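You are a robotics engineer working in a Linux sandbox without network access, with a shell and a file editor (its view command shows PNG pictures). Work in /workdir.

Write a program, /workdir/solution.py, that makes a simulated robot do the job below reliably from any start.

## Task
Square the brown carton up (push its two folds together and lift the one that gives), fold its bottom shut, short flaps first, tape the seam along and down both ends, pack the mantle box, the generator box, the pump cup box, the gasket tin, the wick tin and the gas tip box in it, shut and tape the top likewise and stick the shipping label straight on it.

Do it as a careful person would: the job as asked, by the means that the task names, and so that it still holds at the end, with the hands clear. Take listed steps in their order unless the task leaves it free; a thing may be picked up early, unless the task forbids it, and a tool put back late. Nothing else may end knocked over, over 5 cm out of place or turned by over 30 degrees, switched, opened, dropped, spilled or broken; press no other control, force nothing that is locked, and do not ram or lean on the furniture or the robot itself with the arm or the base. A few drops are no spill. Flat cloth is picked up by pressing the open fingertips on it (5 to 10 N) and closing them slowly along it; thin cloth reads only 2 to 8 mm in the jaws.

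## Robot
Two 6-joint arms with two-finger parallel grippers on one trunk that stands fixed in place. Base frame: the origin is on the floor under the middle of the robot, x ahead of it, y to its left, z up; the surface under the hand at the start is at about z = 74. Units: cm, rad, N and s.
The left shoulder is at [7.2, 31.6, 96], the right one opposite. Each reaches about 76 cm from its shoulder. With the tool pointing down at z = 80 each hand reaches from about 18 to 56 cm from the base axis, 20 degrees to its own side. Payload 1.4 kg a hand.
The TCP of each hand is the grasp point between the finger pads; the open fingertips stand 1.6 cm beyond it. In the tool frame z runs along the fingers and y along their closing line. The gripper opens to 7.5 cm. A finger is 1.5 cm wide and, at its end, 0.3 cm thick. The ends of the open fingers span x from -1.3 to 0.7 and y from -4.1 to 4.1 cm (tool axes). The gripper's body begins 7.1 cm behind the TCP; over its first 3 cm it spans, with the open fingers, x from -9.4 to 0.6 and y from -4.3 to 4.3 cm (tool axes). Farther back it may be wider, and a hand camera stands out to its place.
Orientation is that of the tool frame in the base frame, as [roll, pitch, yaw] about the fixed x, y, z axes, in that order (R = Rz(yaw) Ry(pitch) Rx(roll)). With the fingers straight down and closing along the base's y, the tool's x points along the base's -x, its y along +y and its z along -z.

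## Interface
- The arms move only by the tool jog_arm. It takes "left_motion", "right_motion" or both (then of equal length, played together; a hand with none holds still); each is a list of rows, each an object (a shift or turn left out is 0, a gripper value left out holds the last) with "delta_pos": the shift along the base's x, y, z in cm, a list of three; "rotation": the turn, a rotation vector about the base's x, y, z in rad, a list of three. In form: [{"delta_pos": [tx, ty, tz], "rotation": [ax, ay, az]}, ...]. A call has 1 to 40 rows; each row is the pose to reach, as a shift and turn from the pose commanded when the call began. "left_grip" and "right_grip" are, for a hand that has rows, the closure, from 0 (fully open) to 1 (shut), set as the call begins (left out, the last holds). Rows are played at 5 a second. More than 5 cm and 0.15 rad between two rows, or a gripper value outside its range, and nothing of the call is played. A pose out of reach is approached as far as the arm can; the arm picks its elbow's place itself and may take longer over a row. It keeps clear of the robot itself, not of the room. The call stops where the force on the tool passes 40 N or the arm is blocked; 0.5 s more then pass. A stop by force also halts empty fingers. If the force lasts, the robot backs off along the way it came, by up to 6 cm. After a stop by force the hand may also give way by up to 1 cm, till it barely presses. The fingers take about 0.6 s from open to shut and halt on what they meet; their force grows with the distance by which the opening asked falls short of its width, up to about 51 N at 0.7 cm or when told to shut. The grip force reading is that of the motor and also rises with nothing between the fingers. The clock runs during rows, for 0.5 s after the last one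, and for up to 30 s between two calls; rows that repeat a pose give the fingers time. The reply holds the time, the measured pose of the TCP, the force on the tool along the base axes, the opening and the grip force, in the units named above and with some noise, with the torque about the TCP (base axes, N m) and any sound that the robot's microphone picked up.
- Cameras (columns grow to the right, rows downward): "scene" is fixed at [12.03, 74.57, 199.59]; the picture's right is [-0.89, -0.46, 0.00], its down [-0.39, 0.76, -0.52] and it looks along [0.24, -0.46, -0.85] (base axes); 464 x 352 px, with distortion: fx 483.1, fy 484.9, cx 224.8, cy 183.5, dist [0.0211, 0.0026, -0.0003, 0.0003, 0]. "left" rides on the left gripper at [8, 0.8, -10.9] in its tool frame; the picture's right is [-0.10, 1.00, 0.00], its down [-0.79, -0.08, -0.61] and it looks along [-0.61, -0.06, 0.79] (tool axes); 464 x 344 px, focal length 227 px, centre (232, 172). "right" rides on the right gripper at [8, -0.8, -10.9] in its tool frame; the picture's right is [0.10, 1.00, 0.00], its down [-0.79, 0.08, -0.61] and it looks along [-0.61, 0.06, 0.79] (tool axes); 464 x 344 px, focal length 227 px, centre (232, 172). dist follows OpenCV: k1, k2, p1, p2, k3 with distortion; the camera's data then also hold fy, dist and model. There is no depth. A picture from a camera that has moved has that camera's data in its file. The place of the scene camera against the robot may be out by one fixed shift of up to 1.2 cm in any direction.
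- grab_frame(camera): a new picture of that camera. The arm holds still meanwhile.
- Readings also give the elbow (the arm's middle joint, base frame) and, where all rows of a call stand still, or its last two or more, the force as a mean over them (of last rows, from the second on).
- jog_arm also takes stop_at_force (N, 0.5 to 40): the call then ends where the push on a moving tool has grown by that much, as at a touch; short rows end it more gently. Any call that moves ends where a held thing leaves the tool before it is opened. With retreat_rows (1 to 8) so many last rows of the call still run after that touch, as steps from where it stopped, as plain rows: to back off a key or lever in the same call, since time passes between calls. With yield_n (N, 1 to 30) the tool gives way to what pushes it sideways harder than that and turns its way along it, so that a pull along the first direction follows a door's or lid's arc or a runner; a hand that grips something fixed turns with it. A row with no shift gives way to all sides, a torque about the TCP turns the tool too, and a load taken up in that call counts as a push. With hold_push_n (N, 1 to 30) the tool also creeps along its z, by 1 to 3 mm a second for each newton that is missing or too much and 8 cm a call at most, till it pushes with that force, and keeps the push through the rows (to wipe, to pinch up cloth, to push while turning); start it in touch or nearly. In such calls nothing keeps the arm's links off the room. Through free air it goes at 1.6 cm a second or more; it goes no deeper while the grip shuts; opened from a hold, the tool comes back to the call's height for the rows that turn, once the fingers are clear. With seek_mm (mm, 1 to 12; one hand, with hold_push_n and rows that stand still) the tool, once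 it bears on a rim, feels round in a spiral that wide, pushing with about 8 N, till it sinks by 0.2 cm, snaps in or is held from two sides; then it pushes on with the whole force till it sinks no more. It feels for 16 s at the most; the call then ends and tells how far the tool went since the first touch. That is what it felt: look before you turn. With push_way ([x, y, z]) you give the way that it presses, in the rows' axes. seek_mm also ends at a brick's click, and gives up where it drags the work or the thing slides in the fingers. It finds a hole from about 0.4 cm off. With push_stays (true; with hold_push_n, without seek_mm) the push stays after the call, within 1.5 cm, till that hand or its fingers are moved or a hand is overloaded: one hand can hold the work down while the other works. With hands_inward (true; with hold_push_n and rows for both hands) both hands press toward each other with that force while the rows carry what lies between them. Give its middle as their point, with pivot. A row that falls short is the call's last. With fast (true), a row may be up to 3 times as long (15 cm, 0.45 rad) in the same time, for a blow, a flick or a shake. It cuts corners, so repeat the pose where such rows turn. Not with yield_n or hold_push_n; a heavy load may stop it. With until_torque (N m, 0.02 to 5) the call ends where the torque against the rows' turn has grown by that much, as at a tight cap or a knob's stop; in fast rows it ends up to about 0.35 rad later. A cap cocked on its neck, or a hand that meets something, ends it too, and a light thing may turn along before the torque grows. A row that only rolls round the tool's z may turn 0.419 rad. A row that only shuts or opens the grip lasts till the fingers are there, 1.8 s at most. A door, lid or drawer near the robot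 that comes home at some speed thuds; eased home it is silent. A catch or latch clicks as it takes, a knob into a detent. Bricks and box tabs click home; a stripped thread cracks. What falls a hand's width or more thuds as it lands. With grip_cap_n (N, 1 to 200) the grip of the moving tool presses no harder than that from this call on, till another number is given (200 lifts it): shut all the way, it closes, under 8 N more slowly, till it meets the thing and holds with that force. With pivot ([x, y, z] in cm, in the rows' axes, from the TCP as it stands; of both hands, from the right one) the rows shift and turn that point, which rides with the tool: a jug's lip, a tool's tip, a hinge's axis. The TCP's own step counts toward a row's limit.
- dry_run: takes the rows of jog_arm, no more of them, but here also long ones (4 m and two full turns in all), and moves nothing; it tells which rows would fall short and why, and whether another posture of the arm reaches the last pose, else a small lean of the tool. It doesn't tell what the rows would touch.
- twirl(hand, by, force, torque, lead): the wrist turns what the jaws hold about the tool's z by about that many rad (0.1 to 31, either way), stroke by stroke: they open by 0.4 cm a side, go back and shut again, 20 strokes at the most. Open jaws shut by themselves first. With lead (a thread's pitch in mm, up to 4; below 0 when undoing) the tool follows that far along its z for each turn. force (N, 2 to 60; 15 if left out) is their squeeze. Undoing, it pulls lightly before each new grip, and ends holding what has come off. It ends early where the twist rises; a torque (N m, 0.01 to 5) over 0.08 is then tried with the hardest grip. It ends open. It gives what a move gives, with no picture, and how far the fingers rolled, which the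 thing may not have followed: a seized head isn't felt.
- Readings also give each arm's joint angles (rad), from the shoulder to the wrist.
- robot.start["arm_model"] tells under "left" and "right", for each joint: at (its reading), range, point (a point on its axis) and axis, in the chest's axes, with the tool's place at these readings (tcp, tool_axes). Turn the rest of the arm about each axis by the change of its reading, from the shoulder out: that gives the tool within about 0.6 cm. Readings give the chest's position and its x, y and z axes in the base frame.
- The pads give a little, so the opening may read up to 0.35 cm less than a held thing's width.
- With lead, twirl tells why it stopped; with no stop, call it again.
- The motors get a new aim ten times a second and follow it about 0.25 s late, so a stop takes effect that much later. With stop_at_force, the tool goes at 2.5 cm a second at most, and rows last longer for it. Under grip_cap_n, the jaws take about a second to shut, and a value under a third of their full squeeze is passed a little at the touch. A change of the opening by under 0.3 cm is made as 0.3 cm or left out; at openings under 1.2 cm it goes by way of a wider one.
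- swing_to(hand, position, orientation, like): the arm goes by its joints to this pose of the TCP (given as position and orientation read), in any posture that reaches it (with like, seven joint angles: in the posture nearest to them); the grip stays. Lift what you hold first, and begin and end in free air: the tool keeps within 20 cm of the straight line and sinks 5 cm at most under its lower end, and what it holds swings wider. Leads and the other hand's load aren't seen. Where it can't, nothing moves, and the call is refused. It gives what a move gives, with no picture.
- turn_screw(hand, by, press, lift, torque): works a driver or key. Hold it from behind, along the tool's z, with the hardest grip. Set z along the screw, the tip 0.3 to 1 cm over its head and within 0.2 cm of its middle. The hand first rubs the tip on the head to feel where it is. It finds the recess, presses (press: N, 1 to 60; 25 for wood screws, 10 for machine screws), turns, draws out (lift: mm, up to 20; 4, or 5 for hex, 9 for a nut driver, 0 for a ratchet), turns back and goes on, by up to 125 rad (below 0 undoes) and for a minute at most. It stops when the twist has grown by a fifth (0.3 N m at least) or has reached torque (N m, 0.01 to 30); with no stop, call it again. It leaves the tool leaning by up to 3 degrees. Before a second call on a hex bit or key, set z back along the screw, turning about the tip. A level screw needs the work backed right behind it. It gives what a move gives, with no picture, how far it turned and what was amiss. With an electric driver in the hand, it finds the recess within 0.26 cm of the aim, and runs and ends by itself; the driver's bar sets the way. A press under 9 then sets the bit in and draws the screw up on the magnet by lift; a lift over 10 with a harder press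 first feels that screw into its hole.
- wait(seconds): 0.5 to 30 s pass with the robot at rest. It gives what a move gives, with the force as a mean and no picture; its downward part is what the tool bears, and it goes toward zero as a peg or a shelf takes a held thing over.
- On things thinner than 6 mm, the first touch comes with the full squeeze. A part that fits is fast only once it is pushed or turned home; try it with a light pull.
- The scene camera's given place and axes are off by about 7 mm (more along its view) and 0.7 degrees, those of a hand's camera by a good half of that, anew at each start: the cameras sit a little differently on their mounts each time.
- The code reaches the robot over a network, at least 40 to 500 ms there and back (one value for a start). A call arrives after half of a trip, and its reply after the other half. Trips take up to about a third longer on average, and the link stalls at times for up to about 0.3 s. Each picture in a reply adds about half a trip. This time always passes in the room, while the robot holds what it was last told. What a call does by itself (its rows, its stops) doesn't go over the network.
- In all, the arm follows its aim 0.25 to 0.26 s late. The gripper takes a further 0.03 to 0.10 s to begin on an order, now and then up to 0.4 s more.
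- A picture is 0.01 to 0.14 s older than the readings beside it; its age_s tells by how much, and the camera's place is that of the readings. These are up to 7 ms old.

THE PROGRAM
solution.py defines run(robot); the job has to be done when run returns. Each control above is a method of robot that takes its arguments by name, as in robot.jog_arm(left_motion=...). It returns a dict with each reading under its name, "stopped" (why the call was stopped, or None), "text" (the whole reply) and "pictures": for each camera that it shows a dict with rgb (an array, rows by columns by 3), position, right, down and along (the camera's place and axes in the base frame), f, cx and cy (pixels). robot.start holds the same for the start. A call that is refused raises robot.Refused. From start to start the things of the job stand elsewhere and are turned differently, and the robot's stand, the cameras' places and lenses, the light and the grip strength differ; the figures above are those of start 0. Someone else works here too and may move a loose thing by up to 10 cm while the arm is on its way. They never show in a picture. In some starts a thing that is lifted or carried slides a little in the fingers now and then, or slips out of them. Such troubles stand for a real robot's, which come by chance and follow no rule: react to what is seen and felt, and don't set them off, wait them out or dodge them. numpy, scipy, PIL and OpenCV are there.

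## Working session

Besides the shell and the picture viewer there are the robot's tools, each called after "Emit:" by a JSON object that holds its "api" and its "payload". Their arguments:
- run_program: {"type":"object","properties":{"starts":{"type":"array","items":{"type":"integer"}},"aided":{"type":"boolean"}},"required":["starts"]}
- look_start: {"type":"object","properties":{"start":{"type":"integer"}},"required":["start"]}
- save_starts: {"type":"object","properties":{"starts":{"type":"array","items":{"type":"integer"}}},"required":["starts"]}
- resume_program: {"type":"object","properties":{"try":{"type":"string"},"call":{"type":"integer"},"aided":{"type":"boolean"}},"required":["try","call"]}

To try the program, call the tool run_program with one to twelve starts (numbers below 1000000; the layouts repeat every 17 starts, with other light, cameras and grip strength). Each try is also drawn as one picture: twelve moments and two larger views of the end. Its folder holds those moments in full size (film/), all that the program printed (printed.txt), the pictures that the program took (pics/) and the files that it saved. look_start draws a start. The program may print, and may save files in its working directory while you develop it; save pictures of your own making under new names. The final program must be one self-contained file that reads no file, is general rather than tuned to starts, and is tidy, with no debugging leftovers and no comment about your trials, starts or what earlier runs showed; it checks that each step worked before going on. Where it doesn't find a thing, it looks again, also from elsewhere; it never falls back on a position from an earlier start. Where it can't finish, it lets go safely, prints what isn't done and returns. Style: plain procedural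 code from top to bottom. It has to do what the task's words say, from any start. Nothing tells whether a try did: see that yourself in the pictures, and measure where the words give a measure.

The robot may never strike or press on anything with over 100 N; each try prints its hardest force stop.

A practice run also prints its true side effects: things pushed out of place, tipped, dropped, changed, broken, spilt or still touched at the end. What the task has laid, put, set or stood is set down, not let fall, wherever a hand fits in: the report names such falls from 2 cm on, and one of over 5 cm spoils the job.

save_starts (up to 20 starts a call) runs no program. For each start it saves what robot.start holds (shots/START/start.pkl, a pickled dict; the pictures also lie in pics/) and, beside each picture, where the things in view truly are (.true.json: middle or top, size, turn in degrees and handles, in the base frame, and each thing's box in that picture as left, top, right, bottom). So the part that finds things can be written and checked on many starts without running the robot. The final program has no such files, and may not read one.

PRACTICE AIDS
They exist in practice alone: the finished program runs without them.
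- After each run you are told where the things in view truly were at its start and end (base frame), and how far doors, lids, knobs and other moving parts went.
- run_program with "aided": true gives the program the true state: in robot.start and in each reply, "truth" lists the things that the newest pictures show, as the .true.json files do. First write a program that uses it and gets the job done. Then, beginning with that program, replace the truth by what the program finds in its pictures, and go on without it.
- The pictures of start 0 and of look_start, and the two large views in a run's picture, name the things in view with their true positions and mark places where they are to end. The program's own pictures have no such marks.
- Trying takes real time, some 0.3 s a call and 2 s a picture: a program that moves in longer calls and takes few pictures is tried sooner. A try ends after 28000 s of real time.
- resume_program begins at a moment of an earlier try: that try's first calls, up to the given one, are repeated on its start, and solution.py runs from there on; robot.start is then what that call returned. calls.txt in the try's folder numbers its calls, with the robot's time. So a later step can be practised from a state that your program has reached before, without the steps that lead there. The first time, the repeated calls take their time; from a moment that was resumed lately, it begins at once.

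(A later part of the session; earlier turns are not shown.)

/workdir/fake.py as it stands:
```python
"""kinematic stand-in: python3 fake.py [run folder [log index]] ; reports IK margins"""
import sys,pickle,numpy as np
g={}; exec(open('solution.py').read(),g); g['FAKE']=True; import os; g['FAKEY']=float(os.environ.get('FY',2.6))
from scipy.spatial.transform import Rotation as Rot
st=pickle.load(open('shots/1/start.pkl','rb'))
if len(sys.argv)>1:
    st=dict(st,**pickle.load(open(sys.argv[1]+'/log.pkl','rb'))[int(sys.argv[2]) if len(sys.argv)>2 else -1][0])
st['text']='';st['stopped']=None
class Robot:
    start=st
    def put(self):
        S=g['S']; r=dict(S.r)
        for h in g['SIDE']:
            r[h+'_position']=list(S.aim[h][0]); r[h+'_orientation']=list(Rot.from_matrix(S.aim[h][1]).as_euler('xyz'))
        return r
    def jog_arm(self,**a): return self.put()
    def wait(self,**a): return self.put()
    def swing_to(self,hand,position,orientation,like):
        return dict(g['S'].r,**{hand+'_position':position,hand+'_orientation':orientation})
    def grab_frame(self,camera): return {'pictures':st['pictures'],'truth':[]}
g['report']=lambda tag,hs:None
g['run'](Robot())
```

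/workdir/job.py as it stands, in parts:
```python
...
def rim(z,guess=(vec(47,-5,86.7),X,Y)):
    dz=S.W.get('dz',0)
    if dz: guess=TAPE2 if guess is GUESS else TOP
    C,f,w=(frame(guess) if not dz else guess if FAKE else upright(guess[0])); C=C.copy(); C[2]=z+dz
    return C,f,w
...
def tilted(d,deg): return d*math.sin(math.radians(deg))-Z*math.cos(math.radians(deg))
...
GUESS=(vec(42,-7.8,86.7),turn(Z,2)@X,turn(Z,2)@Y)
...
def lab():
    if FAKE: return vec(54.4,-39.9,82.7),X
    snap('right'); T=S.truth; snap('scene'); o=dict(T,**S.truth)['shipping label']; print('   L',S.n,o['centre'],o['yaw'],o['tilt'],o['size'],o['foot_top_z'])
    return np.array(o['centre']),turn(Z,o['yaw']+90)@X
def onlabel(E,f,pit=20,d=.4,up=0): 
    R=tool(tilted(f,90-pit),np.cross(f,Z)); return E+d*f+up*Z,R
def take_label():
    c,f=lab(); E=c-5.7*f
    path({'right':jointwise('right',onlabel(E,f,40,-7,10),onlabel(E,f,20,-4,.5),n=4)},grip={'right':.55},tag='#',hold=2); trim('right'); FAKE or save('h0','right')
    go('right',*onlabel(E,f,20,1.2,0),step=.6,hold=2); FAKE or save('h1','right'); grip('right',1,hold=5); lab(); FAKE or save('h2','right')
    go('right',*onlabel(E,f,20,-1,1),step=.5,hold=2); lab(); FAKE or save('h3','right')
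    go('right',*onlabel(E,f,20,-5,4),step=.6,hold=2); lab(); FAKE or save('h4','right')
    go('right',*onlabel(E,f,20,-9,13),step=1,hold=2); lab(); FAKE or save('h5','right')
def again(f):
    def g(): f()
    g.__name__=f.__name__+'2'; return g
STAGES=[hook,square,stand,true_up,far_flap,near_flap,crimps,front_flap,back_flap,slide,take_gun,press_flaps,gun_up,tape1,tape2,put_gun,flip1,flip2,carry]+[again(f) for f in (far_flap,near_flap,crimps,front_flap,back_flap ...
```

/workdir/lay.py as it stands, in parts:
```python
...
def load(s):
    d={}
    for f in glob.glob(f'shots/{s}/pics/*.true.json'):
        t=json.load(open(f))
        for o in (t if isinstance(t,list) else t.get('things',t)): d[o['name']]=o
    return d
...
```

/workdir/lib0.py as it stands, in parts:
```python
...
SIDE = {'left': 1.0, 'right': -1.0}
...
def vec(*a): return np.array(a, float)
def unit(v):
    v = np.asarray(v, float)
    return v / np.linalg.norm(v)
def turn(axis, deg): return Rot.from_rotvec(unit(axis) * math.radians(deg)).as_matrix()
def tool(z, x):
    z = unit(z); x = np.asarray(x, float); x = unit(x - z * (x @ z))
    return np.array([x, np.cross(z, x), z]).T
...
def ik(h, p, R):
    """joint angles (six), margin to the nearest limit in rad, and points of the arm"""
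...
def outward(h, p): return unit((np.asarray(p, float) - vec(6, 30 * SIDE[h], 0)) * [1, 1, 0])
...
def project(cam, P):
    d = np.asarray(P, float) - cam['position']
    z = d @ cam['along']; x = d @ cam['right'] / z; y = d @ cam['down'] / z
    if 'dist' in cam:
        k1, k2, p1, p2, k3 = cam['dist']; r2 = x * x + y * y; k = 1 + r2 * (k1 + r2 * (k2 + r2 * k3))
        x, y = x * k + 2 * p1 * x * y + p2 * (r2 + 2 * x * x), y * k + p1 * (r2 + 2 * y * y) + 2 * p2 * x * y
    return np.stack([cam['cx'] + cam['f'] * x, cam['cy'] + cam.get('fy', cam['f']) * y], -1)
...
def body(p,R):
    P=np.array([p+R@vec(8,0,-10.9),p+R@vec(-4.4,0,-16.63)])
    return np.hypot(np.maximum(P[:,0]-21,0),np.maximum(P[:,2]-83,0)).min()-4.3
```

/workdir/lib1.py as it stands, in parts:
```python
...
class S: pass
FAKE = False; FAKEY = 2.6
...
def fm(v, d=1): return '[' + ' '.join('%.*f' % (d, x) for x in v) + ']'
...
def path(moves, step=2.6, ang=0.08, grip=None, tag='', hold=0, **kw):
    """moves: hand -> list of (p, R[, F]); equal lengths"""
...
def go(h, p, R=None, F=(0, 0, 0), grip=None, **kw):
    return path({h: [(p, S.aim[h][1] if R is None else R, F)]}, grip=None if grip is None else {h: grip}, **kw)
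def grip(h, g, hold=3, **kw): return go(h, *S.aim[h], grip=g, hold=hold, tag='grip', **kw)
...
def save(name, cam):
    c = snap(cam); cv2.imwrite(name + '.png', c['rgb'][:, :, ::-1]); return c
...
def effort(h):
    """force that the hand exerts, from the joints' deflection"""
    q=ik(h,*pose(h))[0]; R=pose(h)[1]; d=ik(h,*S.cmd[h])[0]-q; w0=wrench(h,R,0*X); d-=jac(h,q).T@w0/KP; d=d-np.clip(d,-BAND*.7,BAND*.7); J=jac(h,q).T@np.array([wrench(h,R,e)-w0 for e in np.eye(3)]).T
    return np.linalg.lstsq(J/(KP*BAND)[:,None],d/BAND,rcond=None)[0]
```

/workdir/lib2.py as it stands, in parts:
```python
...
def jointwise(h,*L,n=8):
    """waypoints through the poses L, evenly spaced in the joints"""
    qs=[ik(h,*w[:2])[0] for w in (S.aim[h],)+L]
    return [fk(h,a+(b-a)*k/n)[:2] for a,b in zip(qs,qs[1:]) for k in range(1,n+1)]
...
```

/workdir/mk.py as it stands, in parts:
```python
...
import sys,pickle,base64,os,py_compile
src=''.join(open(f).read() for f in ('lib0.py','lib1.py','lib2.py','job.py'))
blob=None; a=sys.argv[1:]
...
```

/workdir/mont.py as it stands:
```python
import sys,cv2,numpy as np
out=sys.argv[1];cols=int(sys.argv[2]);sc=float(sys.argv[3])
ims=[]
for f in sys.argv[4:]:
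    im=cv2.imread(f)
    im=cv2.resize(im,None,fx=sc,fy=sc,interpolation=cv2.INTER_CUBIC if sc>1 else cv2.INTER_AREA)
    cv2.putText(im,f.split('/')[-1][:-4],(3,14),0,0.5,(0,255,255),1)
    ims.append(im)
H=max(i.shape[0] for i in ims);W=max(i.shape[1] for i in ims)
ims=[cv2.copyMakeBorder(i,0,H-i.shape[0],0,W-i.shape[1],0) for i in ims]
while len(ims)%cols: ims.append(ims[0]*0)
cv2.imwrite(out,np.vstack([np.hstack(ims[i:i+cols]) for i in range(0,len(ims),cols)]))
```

Emit:
{"api": "resume_program", "payload": {"try": "runs/107_start1", "call": 400, "aided": true}}

```text
start 1: the program ran to its end; ended at 821 s after 23 calls; force stops 0; side effects: or label is still touched; picture: runs/108_start1/film.png
truly, at the start (base frame, cm): brown carton middle [51.4, 10.1, 74.2], turned -88.0 degrees; mantle box middle [43.4, 39.2, 76.7], turned 67.0 degrees; brown carton inside top [46.9, 9.9, 81.8], turned -88.0 degrees; generator box middle [63.7, 32.1, 76.4], turned 68.0 degrees; pump cup box middle [47.1, 49.1, 76.6], turned 72.0 degrees; gasket tin middle [53.0, 35.1, 76.4], turned 67.0 degrees; wick tin middle [56.9, 45.4, 76.8], turned 72.0 degrees; gas tip box middle [67.6, 42.4, 76.5], turned 72.0 degrees; shipping label middle [54.4, -39.9, 82.7], turned -89.0 degrees; brown carton back bottom flap middle [43.0, -5.2, 75.1], turned to 0.0 degrees (shut 90.0, open 0.0); brown carton front bottom flap middle [42.5, 9.8, 74.2], turned to 0.0 degrees (shut 90.0, open 0.0); brown carton left bottom flap middle [42.8, 13.3, 74.8], turned to 0.0 degrees (shut 90.0, open 0.0); brown carton back wall middle [51.9, -4.9, 75.1], turned to 178.0 degrees (shut 90.0, open 0.0); brown carton left wall middle [51.3, 13.6, 74.8], turned to 2.0 degrees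 (shut 90.0, open 0.0); brown carton back top flap middle [60.7, -4.7, 75.1], turned to 0.0 degrees (shut 90.0, open 0.0); red tape gun middle [53.5, -24.4, 78.1], turned 1.0 degrees
truly, at the end (base frame, cm): brown carton middle [40.4, 0.5, 79.2], turned 15.0 degrees; mantle box middle [43.4, 39.2, 76.7], turned 67.0 degrees; generator box middle [63.7, 32.1, 76.4], turned 68.0 degrees; pump cup box middle [47.1, 49.1, 76.6], turned 72.0 degrees; gasket tin middle [53.0, 35.1, 76.4], turned 67.0 degrees; wick tin middle [56.9, 45.4, 76.8], turned 72.0 degrees; gas tip box middle [67.6, 42.4, 76.5], turned 72.0 degrees; shipping label middle [43.6, -40.0, 93.5], turned -89.0 degrees; label feeder middle [39.9, -38.6, 78.9], turned -87.0 degrees; brown carton front top flap middle [41.4, -3.2, 84.3], turned to 90.3 degrees (shut 90.0, open 0.0); brown carton right top flap middle [49.6, -5.0, 83.9], turned to 90.0 degrees (shut 90.0, open 0.0); brown carton left top flap middle [35.3, -8.8, 83.9], turned to 90.0 degrees (shut 90.0, open 0.0); packing tool board middle [54.7, -31.4, 74.6], turned -89.0 degrees; red tape gun middle [53.9, -25.5, 78.1], turned -1.0 degrees; brown carton back top flap middle [43.5, -10.7, 84.3], turned to 90.1 degrees (shut 90.0, open 0.0); brown carton back wall middle [44.5, -14.3, 79.2], turned to 90.5 degrees (shut 90.0, open 0.0)
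truly, parts that move: brown carton back bottom flap turns from 90 (shut) to 0 (open) degrees: 0 at the start, 0 to 0 on the way, 0 at the end; brown carton front bottom flap turns from 90 (shut) to 0 (open) degrees: 0 at the start, 0 to 0 on the way, 0 at the end; brown carton left bottom flap turns from 90 (shut) to 0 (open) degrees: 0 at the start, 0 to 0 on the way, 0 at the end; brown carton back wall turns from 90 (shut) to 0 (open) degrees: 178 at the start, 90.5 to 178 on the way, 90.5 at the end; brown carton left wall turns from 90 (shut) to 0 (open) degrees: 2 at the start, 2 to 89.5 on the way, 89.5 at the end; brown carton back top flap turns from 90 (shut) to 0 (open) degrees: 0 at the start, 0 to 90.3 on the way, 90.1 at the end; brown carton front top flap turns from 90 (shut) to 0 (open) degrees: 48 at the start, 48 to 90.3 on the way, 90.3 at the end; brown carton left top flap turns from 90 (shut) to 0 (open) degrees: 88.4 at the start, 88.1 to 90.1 on the way, 90 at the end
-- take_label 400
   L 402 [54.4, -39.9, 82.7] -89.0 0 [7.6, 11.4, 0.0] [82.6, 82.8]
406  r p[50.2 -39.8 82.9] e[0.3 0.2 0.2] a[0 -1 1] F[-1 -1 1] w3.37  
408 grip r p[50.0 -39.8 83.0] e[0.1 0.2 0.3] a[-0 -1 1] F[-5 0 1] w0.50  
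   L 410 [54.4, -39.9, 83.1] -89.0 0 [7.6, 11.4, 0.0] [82.7, 83.5]
412  r p[48.1 -39.7 83.2] e[0.4 0.3 -0.5] a[-1 1 1] F[9 -1 -10] w0.53  
   L 414 [52.5, -39.6, 83.2] -89.0 0 [7.6, 11.4, 0.0] [82.7, 83.6]
416  r p[42.8 -39.3 83.8] e[-0.9 0.8 -2.9] a[-0 6 2] F[7 1 -14] w0.60  
   L 418 [47.2, -39.1, 83.7] -88.0 2 [7.6, 11.4, 0.0] [82.8, 84.6]
420  r p[39.9 -40.1 96.2] e[0.2 0.0 0.5] a[-1 -0 1] F[2 0 -0] w0.01  
   L 422 [43.6, -40.0, 93.5] -89.0 34 [7.6, 11.4, 0.0] [90.6, 96.5]
```

```bash
cd /workdir; python3 mont.py v/m.png 3 1 runs/108_start1/h[0-5].png
```

```text
(no output)
```

View /workdir/v/m.png

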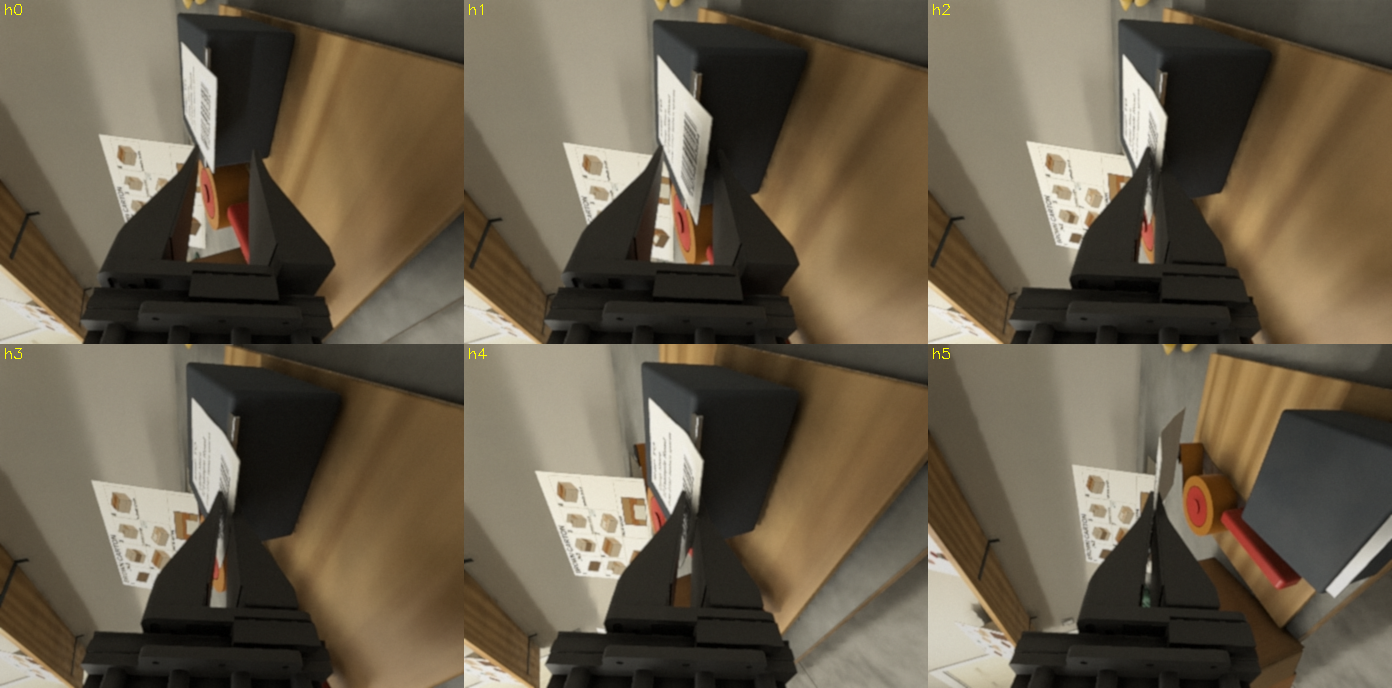

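```bash
cd /workdir; python3 - <<'E'
s=open('job.py').read()
a=s.index("    go('right',*onlabel(E,f,20,1.2,0)"); b=s.index("def again(f):")
s=s[:a]+"""    go('right',*onlabel(E,f,25,.8,0),step=.6,hold=2); grip('right',1,hold=5); lab()
    for k,(L,a) in enumerate(((2.4,25),(3.5,35),(5,45),(7,50),(9,50),(12,50))):
        r=math.radians(a); go('right',*onlabel(E,f,a+8,.8+L-L*math.cos(r),L*math.sin(r)),step=.4,hold=2); print(fm(effort('right'),0)); lab(); FAKE or save('h%d'%k,'right')
    go('right',*onlabel(E,f,30,-3,14),step=1,hold=2); lab()
"""+s[b:]
s=s.replace("onlabel(E,f,20,-4,.5)","onlabel(E,f,25,-4,.7)")
open('job.py','w').write(s)
E
python3 mk.py runs/107_start1 put_gun2
```

```text
-- take_label 400
resume call 400
```

Emit:
{"api": "resume_program", "payload": {"try": "runs/107_start1", "call": 400, "aided": true}}

```text
start 1: the program ran to its end; ended at 832 s after 37 calls; force stops 0; side effects: or label is still touched; picture: runs/109_start1/film.png
truly, at the start (base frame, cm): brown carton middle [51.4, 10.1, 74.2], turned -88.0 degrees; mantle box middle [43.4, 39.2, 76.7], turned 67.0 degrees; brown carton inside top [46.9, 9.9, 81.8], turned -88.0 degrees; generator box middle [63.7, 32.1, 76.4], turned 68.0 degrees; pump cup box middle [47.1, 49.1, 76.6], turned 72.0 degrees; gasket tin middle [53.0, 35.1, 76.4], turned 67.0 degrees; wick tin middle [56.9, 45.4, 76.8], turned 72.0 degrees; gas tip box middle [67.6, 42.4, 76.5], turned 72.0 degrees; shipping label middle [54.4, -39.9, 82.7], turned -89.0 degrees; brown carton back bottom flap middle [43.0, -5.2, 75.1], turned to 0.0 degrees (shut 90.0, open 0.0); brown carton front bottom flap middle [42.5, 9.8, 74.2], turned to 0.0 degrees (shut 90.0, open 0.0); brown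 carton left bottom flap middle [42.8, 13.3, 74.8], turned to 0.0 degrees (shut 90.0, open 0.0); brown carton back wall middle [51.9, -4.9, 75.1], turned to 178.0 degrees (shut 90.0, open 0.0); brown carton left wall middle [51.3, 13.6, 74.8], turned to 2.0 degrees (shut 90.0, open 0.0); brown carton back top flap middle [60.7, -4.7, 75.1], turned to 0.0 degrees (shut 90.0, open 0.0); red tape gun middle [53.5, -24.4, 78.1], turned 1.0 degrees
truly, at the end (base frame, cm): brown carton middle [40.4, 0.5, 79.2], turned 15.0 degrees; mantle box middle [43.4, 39.2, 76.7], turned 67.0 degrees; generator box middle [63.7, 32.1, 76.4], turned 68.0 degrees; pump cup box middle [47.1, 49.1, 76.6], turned 72.0 degrees; gasket tin middle [53.0, 35.1, 76.4], turned 67.0 degrees; wick tin middle [56.9, 45.4, 76.8], turned 72.0 degrees; gas tip box middle [67.6, 42.4, 76.5], turned 72.0 degrees; shipping label middle [49.3, -39.9, 93.5], turned -90.0 degrees; label feeder middle [57.0, -39.9, 78.9], turned -89.0 degrees; brown carton front top flap middle [41.4, -3.2, 84.3], turned to 90.3 degrees (shut 90.0, open 0.0); packing tool board middle [54.8, -31.4, 74.6], turned -89.0 degrees; brown carton right top flap middle [49.6, -5.0, 83.9], turned to 90.0 degrees (shut 90.0, open 0.0); red tape gun middle [53.9, -25.5, 78.1], turned -1.0 degrees; brown carton left top flap middle [35.3, -8.8, 83.9], turned to 90.0 degrees (shut 90.0, open 0.0); brown carton back top flap middle [43.5, -10.7, 84.3], turned to 90.1 degrees (shut 90.0, open 0.0); brown carton back wall middle [44.5, -14.3, 79.2], turned to 90.5 degrees (shut 90.0, open 0.0)
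truly, parts that move: brown carton back bottom flap turns from 90 (shut) to 0 (open) degrees: 0 at the start, 0 to 0 on the way, 0 at the end; brown carton front bottom flap turns from 90 (shut) to 0 (open) degrees: 0 at the start, 0 to 0 on the way, 0 at the end; brown carton left bottom flap turns from 90 (shut) to 0 (open) degrees: 0 at the start, 0 to 0 on the way, 0 at the end; brown carton back wall turns from 90 (shut) to 0 (open) degrees: 178 at the start, 90.5 to 178 on the way, 90.5 at the end; brown carton left wall turns from 90 (shut) to 0 (open) degrees: 2 at the start, 2 to 2 on the way, 2 at the end; brown carton back top flap turns from 90 (shut) to 0 (open) degrees: 0 at the start, 0 to 90.1 on the way, 90.1 at the end; brown carton front top flap turns from 90 (shut) to 0 (open) degrees: 90.3 at the start, 90.3 to 90.3 on the way, 90.3 at the end; brown carton left top flap turns from 90 (shut) to 0 (open) degrees: 90 at the start, 90 to 90 on the way, 90 at the end
-- take_label 400
   L 402 [54.4, -39.9, 82.7] -89.0 0 [7.6, 11.4, 0.0] [82.6, 82.8]
407  r p[49.6 -39.8 82.7] e[0.1 0.2 0.0] a[-0 -1 0] F[-1 -0 2] w3.37  
408 grip r p[50.0 -39.9 83.7] e[0.5 0.1 1.0] a[-1 -3 0] F[-7 0 4] w0.01  
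   L 410 [54.6, -39.9, 83.4] -89.0 0 [7.6, 11.4, 0.0] [82.7, 84.2]
411  r p[50.2 -39.9 84.3] e[0.5 0.1 0.6] a[-1 -1 1] F[-1 -1 -2] w0.01  
[-1 -0 -0]
   L 413 [54.7, -40.0, 83.7] -89.0 0 [7.6, 11.4, 0.0] [82.7, 84.7]
415  r p[50.4 -39.9 84.8] e[0.3 0.1 0.1] a[-0 -0 0] F[-0 -1 -3] w0.01  
[-3 1 3]
   L 417 [54.8, -40.0, 84.0] -90.0 0 [7.6, 11.4, 0.0] [82.7, 85.3]
419  r p[51.3 -39.9 86.3] e[0.4 0.0 0.1] a[-0 -0 0] F[-4 -1 1] w0.01  
[-1 0 1]
   L 421 [55.5, -40.1, 84.8] -90.0 19 [7.6, 11.4, 0.0] [82.7, 87.0]
423  r p[52.3 -39.8 87.8] e[0.3 0.1 -0.2] a[-0 0 0] F[-8 0 -0] w0.01  
[-0 0 1]
   L 425 [56.1, -40.0, 85.6] -90.0 32 [7.6, 11.4, 0.0] [82.7, 88.6]
427  r p[52.9 -39.9 89.2] e[0.2 0.0 -0.4] a[0 0 0] F[-3 0 -1] w0.01  
[-1 0 1]
   L 429 [56.5, -40.1, 86.3] -90.0 41 [7.6, 11.4, 0.0] [82.7, 89.9]
431  r p[53.9 -39.8 91.4] e[0.2 0.1 -0.5] a[0 -0 0] F[-4 0 -1] w0.01  
[-2 1 2]
   L 433 [56.5, -40.0, 87.4] -90.0 61 [7.6, 11.4, 0.0] [82.7, 92.1]
435  r p[45.9 -40.0 96.8] e[0.1 0.1 0.0] a[0 0 0] F[3 -0 1] w0.01  
   L 437 [49.3, -39.9, 93.5] -90.0 43 [7.6, 11.4, 0.0] [89.8, 97.1]
```

```bash
cd /workdir; python3 mont.py v/m.png 3 1 runs/109_start1/h[0-5].png
```

```text
(no output)
```

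View /workdir/v/m.png

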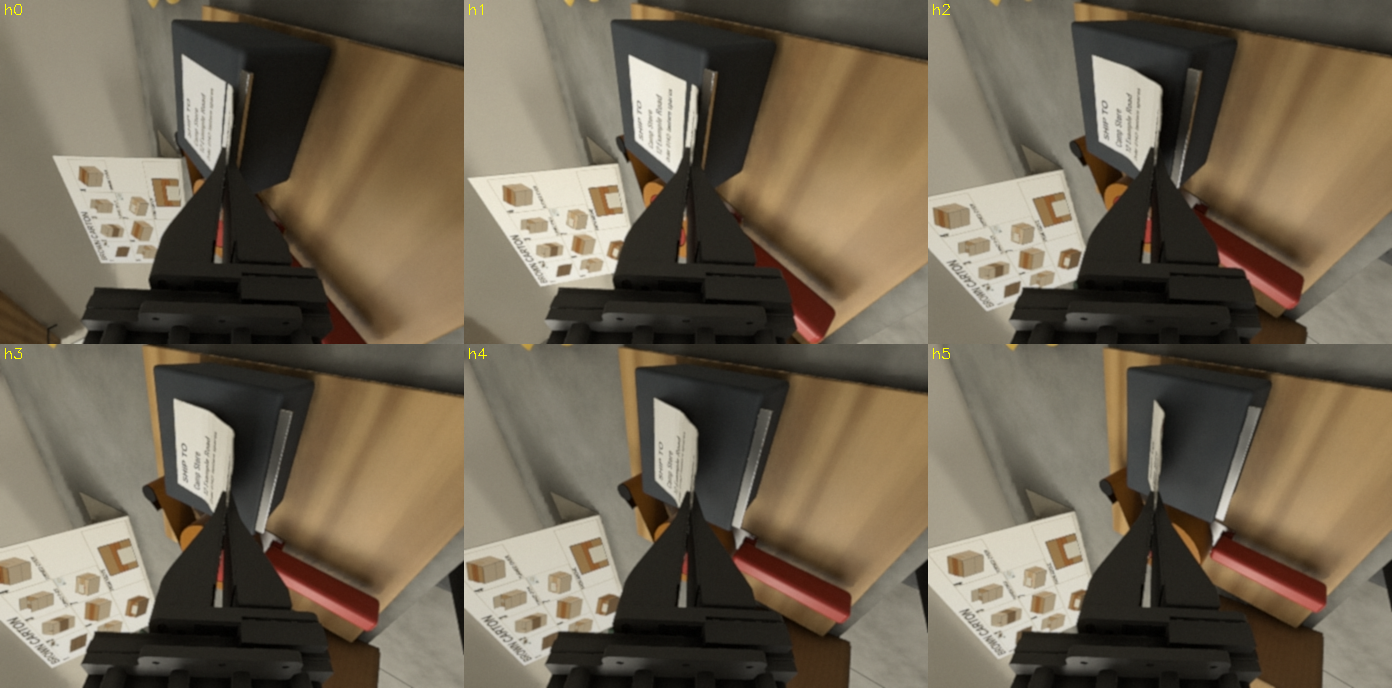

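```bash
cd /workdir; python3 - <<'E'
s=open('job.py').read()
s=s.replace("def again(f):","""def dab(C,f,w,x,y,up=0,V=0):
    d=unit(.3*f-w); R=tool(tilted(d,35),-f-.3*w); return C+x*f+y*w+up*Z-1.6*R[:,2],R,-V*Z
def stick():
    C,f,w=rim(91.9,GUESS); E=C-5.7*f+3.2*w
    def at(L,a,up=0): r=math.radians(a); return onlabel(E,f,max(22,a-10),.8+L-L*math.cos(r),L*math.sin(r)+up)
    path({'right':[at(11,35,7),at(11,35,2)],'left':[dab(C,f,w,5,16,10)[:2]]*2},tag='#',hold=2);lab()
    for L,a in ((11,35),(8,30),(5,25),(3,20)):
        go('right',*at(L,a),step=.5,tag='#',hold=2);lab()
    path({'left':[dab(C,f,w,4,4.5,4),dab(C,f,w,4,3.2,1.5)]},tag='#',grip={'left':1})
    path({'left':[dab(C,f,w,4,3.2),dab(C,f,w,4,3.2,0,6)]},step=.5,hold=2);lab(); FAKE or save('h0','right')
    grip('right',.8);lab(); FAKE or save('h1','right')
    for k,d in enumerate((-1,-3,-7)):
        go('right',*onlabel(E,f,22,d,1.6),step=.5,hold=2);print(fm(effort('right'),0));lab(); FAKE or save('h%d'%(k+2),'right')
    go('right',*onlabel(E-14*w,f,40,-7,12),tag='#')
    for x in (2,0,-2,-4.5):
        path({'left':[dab(C,f,w,x+2,3.2,1),dab(C,f,w,x,3.2,1),dab(C,f,w,x,3.2),dab(C,f,w,x,3.2,0,5)]},step=.6,hold=1,tag='#');lab()
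    path({'left':[dab(C,f,w,x,3.2),dab(C,f,w,x,8,10)]},step=1.5,tag='#');lab(); FAKE or save('h5','right')
def again(f):""")
s=s.replace("+[take_label]","+[take_label,stick]")
open('job.py','w').write(s)
E
python3 mk.py runs/109_start1 take_label
```

```text
-- stick 437
CLOSE 0.0 pair 20 call 443 row 6/9 [44.2 0.2 81.8] [37.5 -3.6 84.9]
CLOSE 0.0 pair 20 call 444 row 0/4 [44.2 0.2 81.8] [37.5 -3.6 84.9]
CLOSE -0.3 pair 20 call 445 row 0/7 [44.2 0.2 81.8] [37.2 -3.5 85.9]
CLOSE 0.3 pair 20 call 446 row 0/7 [44.2 0.2 81.8] [35.2 -3.8 86.3]
CLOSE 1.3 pair 20 call 447 row 0/10 [44.2 0.2 81.8] [33.2 -4.1 86.3]
CLOSE 0.8 pair 20 call 448 row 0/7 [44.2 0.2 81.8] [30.2 -6.7 87.6]
resume call 437
```

```bash
cd /workdir; sed -i 's/R=tool(tilted(d,35),-f-.3\*w); return C+x\*f/R=tool(tilted(d,35),-Z); return C+x*f/' job.py; python3 mk.py runs/109_start1 take_label
```

```text
-- stick 437
CLOSE 1.7 pair 40 call 437 row 20/25 [45.4 11.2 95.5] [39.6 -2.8 97.6]
CLOSE 0.6 pair 44 call 442 row 6/8 [45.7 -0.8 87.7] [37.5 -3.6 84.9]
CLOSE -1.1 pair 44 call 443 row 4/9 [44.8 -0.6 83.4] [37.5 -3.6 84.9]
CLOSE -1.1 pair 44 call 444 row 0/4 [43.9 0.2 82.0] [37.5 -3.6 84.9]
CLOSE -1.0 pair 44 call 445 row 1/7 [43.9 0.2 82.0] [36.8 -3.5 86.0]
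CLOSE 0.0 pair 44 call 446 row 0/7 [43.9 0.2 82.0] [35.2 -3.8 86.3]
CLOSE 2.0 pair 30 call 448 row 3/7 [43.9 0.2 82.0] [31.0 -12.6 92.1]
CLOSE 1.3 pair 50 call 452 row 5/13 [38.0 -2.6 87.1] [32.1 -18.2 97.2]
resume call 437
```

Emit:
{"api": "resume_program", "payload": {"try": "runs/109_start1", "call": 437, "aided": true}}

```text
start 1: the program ran to its end; ended at 890 s after 54 calls; force stops 0; side effects: none; picture: runs/110_start1/film.png
truly, at the start (base frame, cm): brown carton middle [51.4, 10.1, 74.2], turned -88.0 degrees; mantle box middle [43.4, 39.2, 76.7], turned 67.0 degrees; brown carton inside top [46.9, 9.9, 81.8], turned -88.0 degrees; generator box middle [63.7, 32.1, 76.4], turned 68.0 degrees; pump cup box middle [47.1, 49.1, 76.6], turned 72.0 degrees; gasket tin middle [53.0, 35.1, 76.4], turned 67.0 degrees; wick tin middle [56.9, 45.4, 76.8], turned 72.0 degrees; gas tip box middle [67.6, 42.4, 76.5], turned 72.0 degrees; shipping label middle [54.4, -39.9, 82.7], turned -89.0 degrees; brown carton back bottom flap middle [43.0, -5.2, 75.1], turned to 0.0 degrees (shut 90.0, open 0.0); brown carton front bottom flap middle [42.5, 9.8, 74.2], turned to 0.0 degrees (shut 90.0, open 0.0); brown carton left bottom flap middle [42.8, 13.3, 74.8], turned to 0.0 degrees (shut 90.0, open 0.0); brown carton back wall middle [51.9, -4.9, 75.1], turned to 178.0 degrees (shut 90.0, open 0.0); brown carton left wall middle [51.3, 13.6, 74.8], turned to 2.0 degrees (shut 90.0, open 0.0); brown carton back top flap middle [60.7, -4.7, 75.1], turned to 0.0 degrees (shut 90.0, open 0.0); red tape gun middle [53.5, -24.4, 78.1], turned 1.0 degrees
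truly, at the end (base frame, cm): brown carton middle [40.2, 0.5, 79.2], turned 15.0 degrees; mantle box middle [43.4, 39.2, 76.7], turned 67.0 degrees; generator box middle [63.7, 32.1, 76.4], turned 68.0 degrees; pump cup box middle [47.1, 49.1, 76.6], turned 72.0 degrees; gasket tin middle [53.0, 35.1, 76.4], turned 67.0 degrees; wick tin middle [56.9, 45.4, 76.8], turned 72.0 degrees; gas tip box middle [67.6, 42.4, 76.5], turned 72.0 degrees; shipping label middle [41.7, -4.2, 84.5], turned -76.0 degrees; brown carton front top flap middle [41.2, -3.2, 84.3], turned to 90.3 degrees (shut 90.0, open 0.0); brown carton left top flap middle [35.1, -8.9, 83.9], turned to 90.0 degrees (shut 90.0, open 0.0); brown carton back top flap middle [43.3, -10.6, 84.3], turned to 89.9 degrees (shut 90.0, open 0.0); brown carton right top flap middle [49.4, -5.0, 83.9], turned to 90.0 degrees (shut 90.0, open 0.0); brown carton left wall middle [31.5, -9.9, 79.2], turned to 89.5 degrees (shut 90.0, open 0.0); brown carton back wall middle [44.3, -14.3, 79.2], turned to 90.5 degrees (shut 90.0, open 0.0); brown carton right wall middle [53.0, -4.0, 79.2], turned to 89.5 degrees (shut 90.0, open 0.0); red tape gun middle [53.9, -25.5, 78.1], turned -1.0 degrees
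truly, parts that move: brown carton back bottom flap turns from 90 (shut) to 0 (open) degrees: 0 at the start, 0 to 0 on the way, 0 at the end; brown carton front bottom flap turns from 90 (shut) to 0 (open) degrees: 0 at the start, 0 to 0 on the way, 0 at the end; brown carton left bottom flap turns from 90 (shut) to 0 (open) degrees: 0 at the start, 0 to 0 on the way, 0 at the end; brown carton back wall turns from 90 (shut) to 0 (open) degrees: 178 at the start, 90.5 to 178 on the way, 90.5 at the end; brown carton left wall turns from 90 (shut) to 0 (open) degrees: 2 at the start, 2 to 89.5 on the way, 89.5 at the end; brown carton back top flap turns from 90 (shut) to 0 (open) degrees: 0 at the start, 0 to 90.1 on the way, 89.9 at the end; brown carton front top flap turns from 90 (shut) to 0 (open) degrees: 90.3 at the start, 90.3 to 90.3 on the way, 90.3 at the end; brown carton left top flap turns from 90 (shut) to 0 (open) degrees: 90 at the start, 90 to 90 on the way, 90 at the end
-- stick 437
   B1 [40.4, 0.5, 79.2] 15.0
   L 441 [42.3, -3.8, 89.4] -76.0 40 [7.6, 11.4, 0.0] [86.0, 92.7]
   L 444 [42.5, -3.7, 87.6] -76.0 36 [7.6, 11.4, 0.0] [84.5, 90.7]
   L 447 [42.3, -3.9, 86.4] -76.0 21 [7.6, 11.4, 0.0] [84.5, 88.4]
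   L 450 [42.0, -4.1, 85.5] -76.0 7 [7.6, 11.4, 0.0] [84.5, 86.6]
   L 453 [41.9, -4.1, 85.2] -76.0 0 [7.6, 11.4, 0.0] [84.5, 85.9]
455  l p[44.8 -2.1 85.3] e[-0.2 -0.1 -0.5] a[0 1 1] F[1 0 8] w0.00  
   L 457 [41.8, -4.2, 85.2] -76.0 0 [7.6, 11.4, 0.0] [84.5, 85.9]
459 grip r p[37.1 -4.9 86.1] e[0.1 0.1 0.5] a[1 -1 -0] F[1 -1 2] w1.51  
   L 461 [41.8, -4.2, 85.0] -76.0 0 [7.6, 11.4, 0.0] [84.5, 85.6]
463  r p[35.0 -5.4 86.2] e[-0.0 0.2 0.1] a[1 -0 1] F[2 2 -3] w1.53  
[-3 -1 1]
   L 465 [41.7, -4.2, 84.7] -76.0 0 [7.6, 11.4, 0.0] [84.4, 84.9]
467  r p[33.1 -5.9 86.2] e[-0.0 0.2 0.1] a[1 -0 0] F[2 2 -2] w1.53  
[-2 -1 0]
   L 469 [41.7, -4.2, 84.6] -76.0 0 [7.6, 11.4, 0.0] [84.4, 84.7]
471  r p[29.2 -7.0 86.1] e[-0.0 0.1 -0.0] a[1 0 1] F[2 2 -3] w1.53  
[-3 -1 1]
   L 473 [41.7, -4.2, 84.6] -76.0 0 [7.6, 11.4, 0.0] [84.4, 84.7]
   L 478 [41.7, -4.2, 84.6] -76.0 0 [7.6, 11.4, 0.0] [84.4, 84.7]
   L 481 [41.7, -4.2, 84.6] -76.0 0 [7.6, 11.4, 0.0] [84.4, 84.7]
   L 484 [41.7, -4.2, 84.5] -76.0 0 [7.6, 11.4, 0.0] [84.4, 84.6]
   L 487 [41.7, -4.2, 84.5] -76.0 0 [7.6, 11.4, 0.0] [84.4, 84.6]
   L 490 [41.7, -4.2, 84.5] -76.0 0 [7.6, 11.4, 0.0] [84.5, 84.6]
```

```bash
cd /workdir; cp job.py job_b.py; python3 mont.py v/m.png 3 1 runs/110_start1/h[0-5].png
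```

```text
(no output)
```

View /workdir/v/m.png

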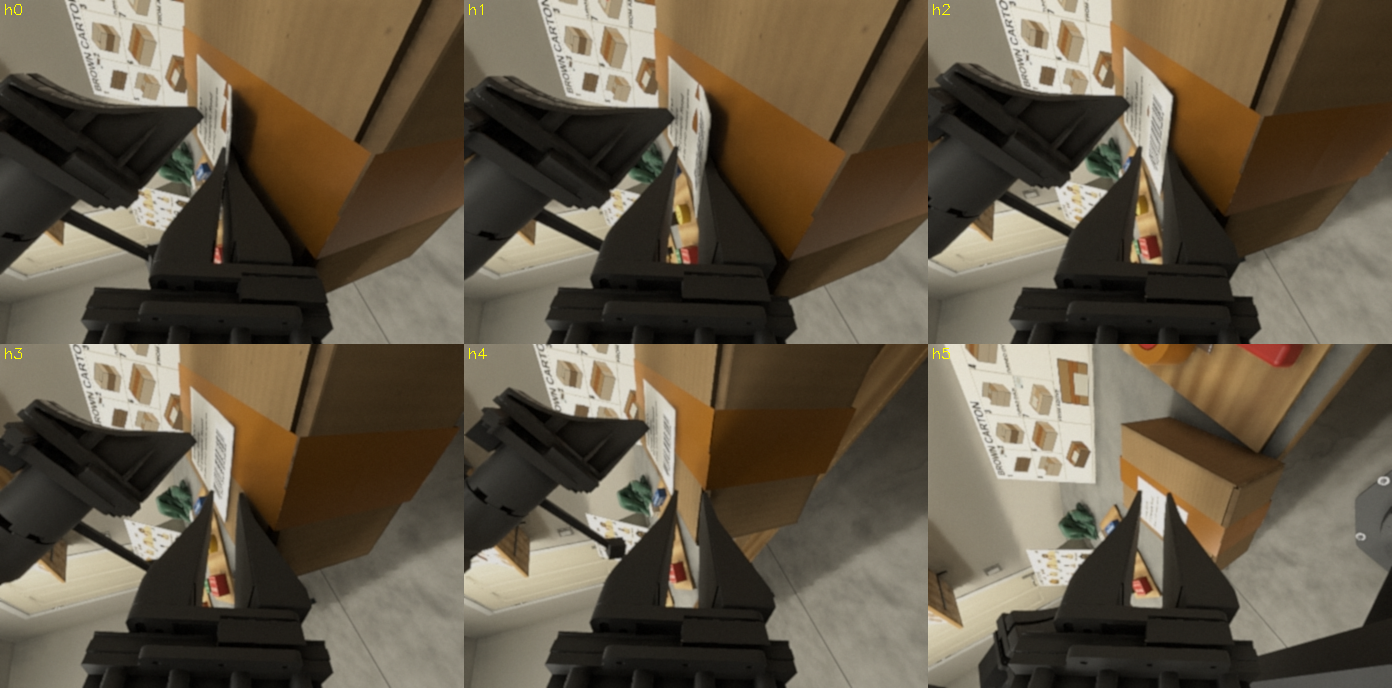

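```bash
cd /workdir; cat > c0.py <<'E'
exec(open('lib0.py').read())
import json,glob
from scipy.optimize import least_squares
def corners(o):
    s=np.array(o['size'])/2; return np.array(o['centre'])+(np.array([[i,j,k] for i in (-1,1) for j in (-1,1) for k in (-1,1)])*s)@turn(Z,o['yaw']).T
def moved(cam,x):
    R=Rot.from_rotvec(x[3:]).as_matrix(); return dict(cam,position=np.array(cam['position'])+x[:3],**{k:R@np.array(cam[k]) for k in ('right','down','along')})
def pnp(cam,T,verbose=False):
    H,W=cam['rgb'].shape[:2]; T=[o for o in T if 'box' in o and 'size' in o and o.get('tilt',0)<3 and 'now' not in o and 'inside' not in o['name']]
    def res(x):
        c=moved(cam,x); r=[]
        for o in T:
            P=corners(o)
            if ((P-c['position'])@c['along']).min()<2: r+=[0]*4; continue
            u=project(c,P); b=np.array(o['box'],float); ok=(b>1)&(b<np.array([W,H,W,H])-2)
            r+=list((np.r_[u.min(0),u.max(0)]-b)*ok)
        return np.array(r)
    s=least_squares(res,np.zeros(6),loss='soft_l1',x_scale=[1,1,1,.03,.03,.03])
    if verbose:
        for o,r in zip(T,s.fun.reshape(-1,4)): print(o['name'],o['box'],r)
    return s.x,s.fun,s.jac
if __name__=='__main__':
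  st=pickle.load(open('shots/1/start.pkl','rb'))
  for c in ('scene','left','right'):
    T=json.load(open(glob.glob('shots/1/pics/*%s.true.json'%c)[0])); T=T if isinstance(T,list) else T['things']
    cam={k:np.array(v) if isinstance(v,list) else v for k,v in st['pictures'][c].items()}
    print(c,[k for k in cam])
    try: x,r,J=pnp(cam,T,True); print(x[:3],np.degrees(x[3:]))
    except Exception as e: print(e)
E
python3 c0.py
```

```text
scene ['position', 'right', 'down', 'along', 'f', 'cx', 'cy', 'fy', 'dist', 'model', 'age_s', 'rgb']
brown carton [189, 178, 243, 219] [ -0.27 -26.6    6.94   0.59]
mantle box [179, 255, 211, 289] [-0.21  0.64 -0.27 -0.46]
generator box [130, 206, 162, 233] [0.54 0.02 0.34 0.65]
pump cup box [152, 284, 177, 311] [-0.62 -0.35 -0.44 -0.51]
gasket tin [163, 234, 182, 254] [-2.98 -2.63  3.46  3.9 ]
wick tin [132, 259, 149, 277] [-3.05 -3.24  3.25  3.73]
gas tip box [103, 232, 125, 253] [ 1.02 -0.5   0.49  0.34]
shipping label [264, 45, 303, 70] [-1.15 -0.07 -0.7   0.68]
red tape gun [231, 65, 295, 113] [-16.14  -1.24  20.03  20.94]
[ 3.06 -1.4   3.13] [ 1.44  1.94 -0.87]
left ['position', 'right', 'down', 'along', 'f', 'cx', 'cy', 'age_s', 'rgb']
mantle box [176, 189, 187, 217] [-17.03   0.37   5.33  -0.02]
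generator box [175, 249, 182, 262] [-23.16  -1.66   2.73   0.63]
pump cup box [205, 195, 233, 220] [ 1.62  3.26 -4.06 -0.99]
wick tin [200, 226, 218, 247] [ 0.46 -0.28 -0.03 -1.28]
gas tip box [196, 250, 214, 266] [ 1.1   0.93 -1.46  0.09]
[-5.56 -0.25 11.76] [ 4.79  2.09 -0.05]
right ['position', 'right', 'down', 'along', 'f', 'cx', 'cy', 'age_s', 'rgb']
mantle box [409, 160, 464, 200] [-0.22  2.13 -0.    0.3 ]
pump cup box [449, 186, 464, 207] [-3.73 -2.86  0.    3.72]
gasket tin [375, 201, 406, 224] [-1.8  -2.84  6.05  2.36]
wick tin [411, 216, 440, 239] [-3.62 -1.78  3.72  0.57]
gas tip box [378, 243, 403, 262] [-0.9  -0.57  1.59 -0.28]
shipping label [0, 202, 41, 244] [-0.   -0.56 20.07  0.34]
red tape gun [55, 132, 118, 206] [-1.45 -1.02 46.18 57.82]
[-0.62 -2.87  2.39] [ 1.    1.75 -0.47]
```

```bash
cd /workdir; sed -i "s/'lib2.py','job.py'))/'lib2.py',os.environ.get('JOB','job.py')))/" mk.py
cat > j_cal.py <<'E'
def aimcam(h,at,frm,roll):
    d=unit(np.asarray(at,float)-frm); o=outward(h,frm); B=tool(d,turn(d,roll)@(-o-.3*Z)); A=tool(vec(-.3,0,1),X); R=B@A.T
    return frm-R@vec(8,.8*SIDE[h],-10.9),R
def views():
    rng=np.random.default_rng(1); D=[]
    go('right',vec(28,-32,100),tool(vec(.2,0,-1),-X),tag='#')
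    for h in ('left','right'):
        s=SIDE[h]; P=[]
        while len(P)<22:
            at=vec(rng.uniform(42,55),s*rng.uniform(-8,32),74); frm=vec(rng.uniform(18,55),s*rng.uniform(-5,42),rng.uniform(94,114))
            p,R=aimcam(h,at,frm,rng.uniform(-100,100)); q,m,J=ik(h,p,R)
            if m>.15 and p[2]>88 and p[0]<52 and s*p[1]>-3 and body(p,R)>3 and s*J[3][1]<43 and R[2,2]<-.4: P.append((q,p,R))
        q0=ik(h,*S.aim[h][:2])[0]
        while P:
            q0,p,R=P.pop(int(np.argmin([np.linalg.norm((a[0]-q0)*[2,2,1,1,1,1]) for a in P])))
            path({h:jointwise(h,(p,R),n=4)},step=4,ang=.13,tag='#',hold=3)
            if not FAKE:
                r=S.robot.grab_frame(camera=h); S.n+=1
                D.append(dict(h=h,cam=r['pictures'][h],truth=r.get('truth'),r={k:v for k,v in S.r.items() if k.startswith((h,'chest'))},cmd=S.cmd[h]))
        path({h:jointwise(h,(vec(28,36*s,100),tool(vec(.2,0,-1),-X)),n=4)},step=4,ang=.13,tag='#')
    if not FAKE:
        r=S.robot.grab_frame(camera='scene'); D.append(dict(h='scene',cam=r['pictures']['scene'],truth=r.get('truth')))
        pickle.dump(D,open('views.pkl','wb'))
STAGES=[views]
E
JOB=j_cal.py python3 mk.py; python3 -c "import cv2;print(cv2.__version__,hasattr(cv2,'SIFT_create'));import scipy;print(scipy.__version__)"
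```

```text
-- views 0
4.12.0 True
1.16.1
```

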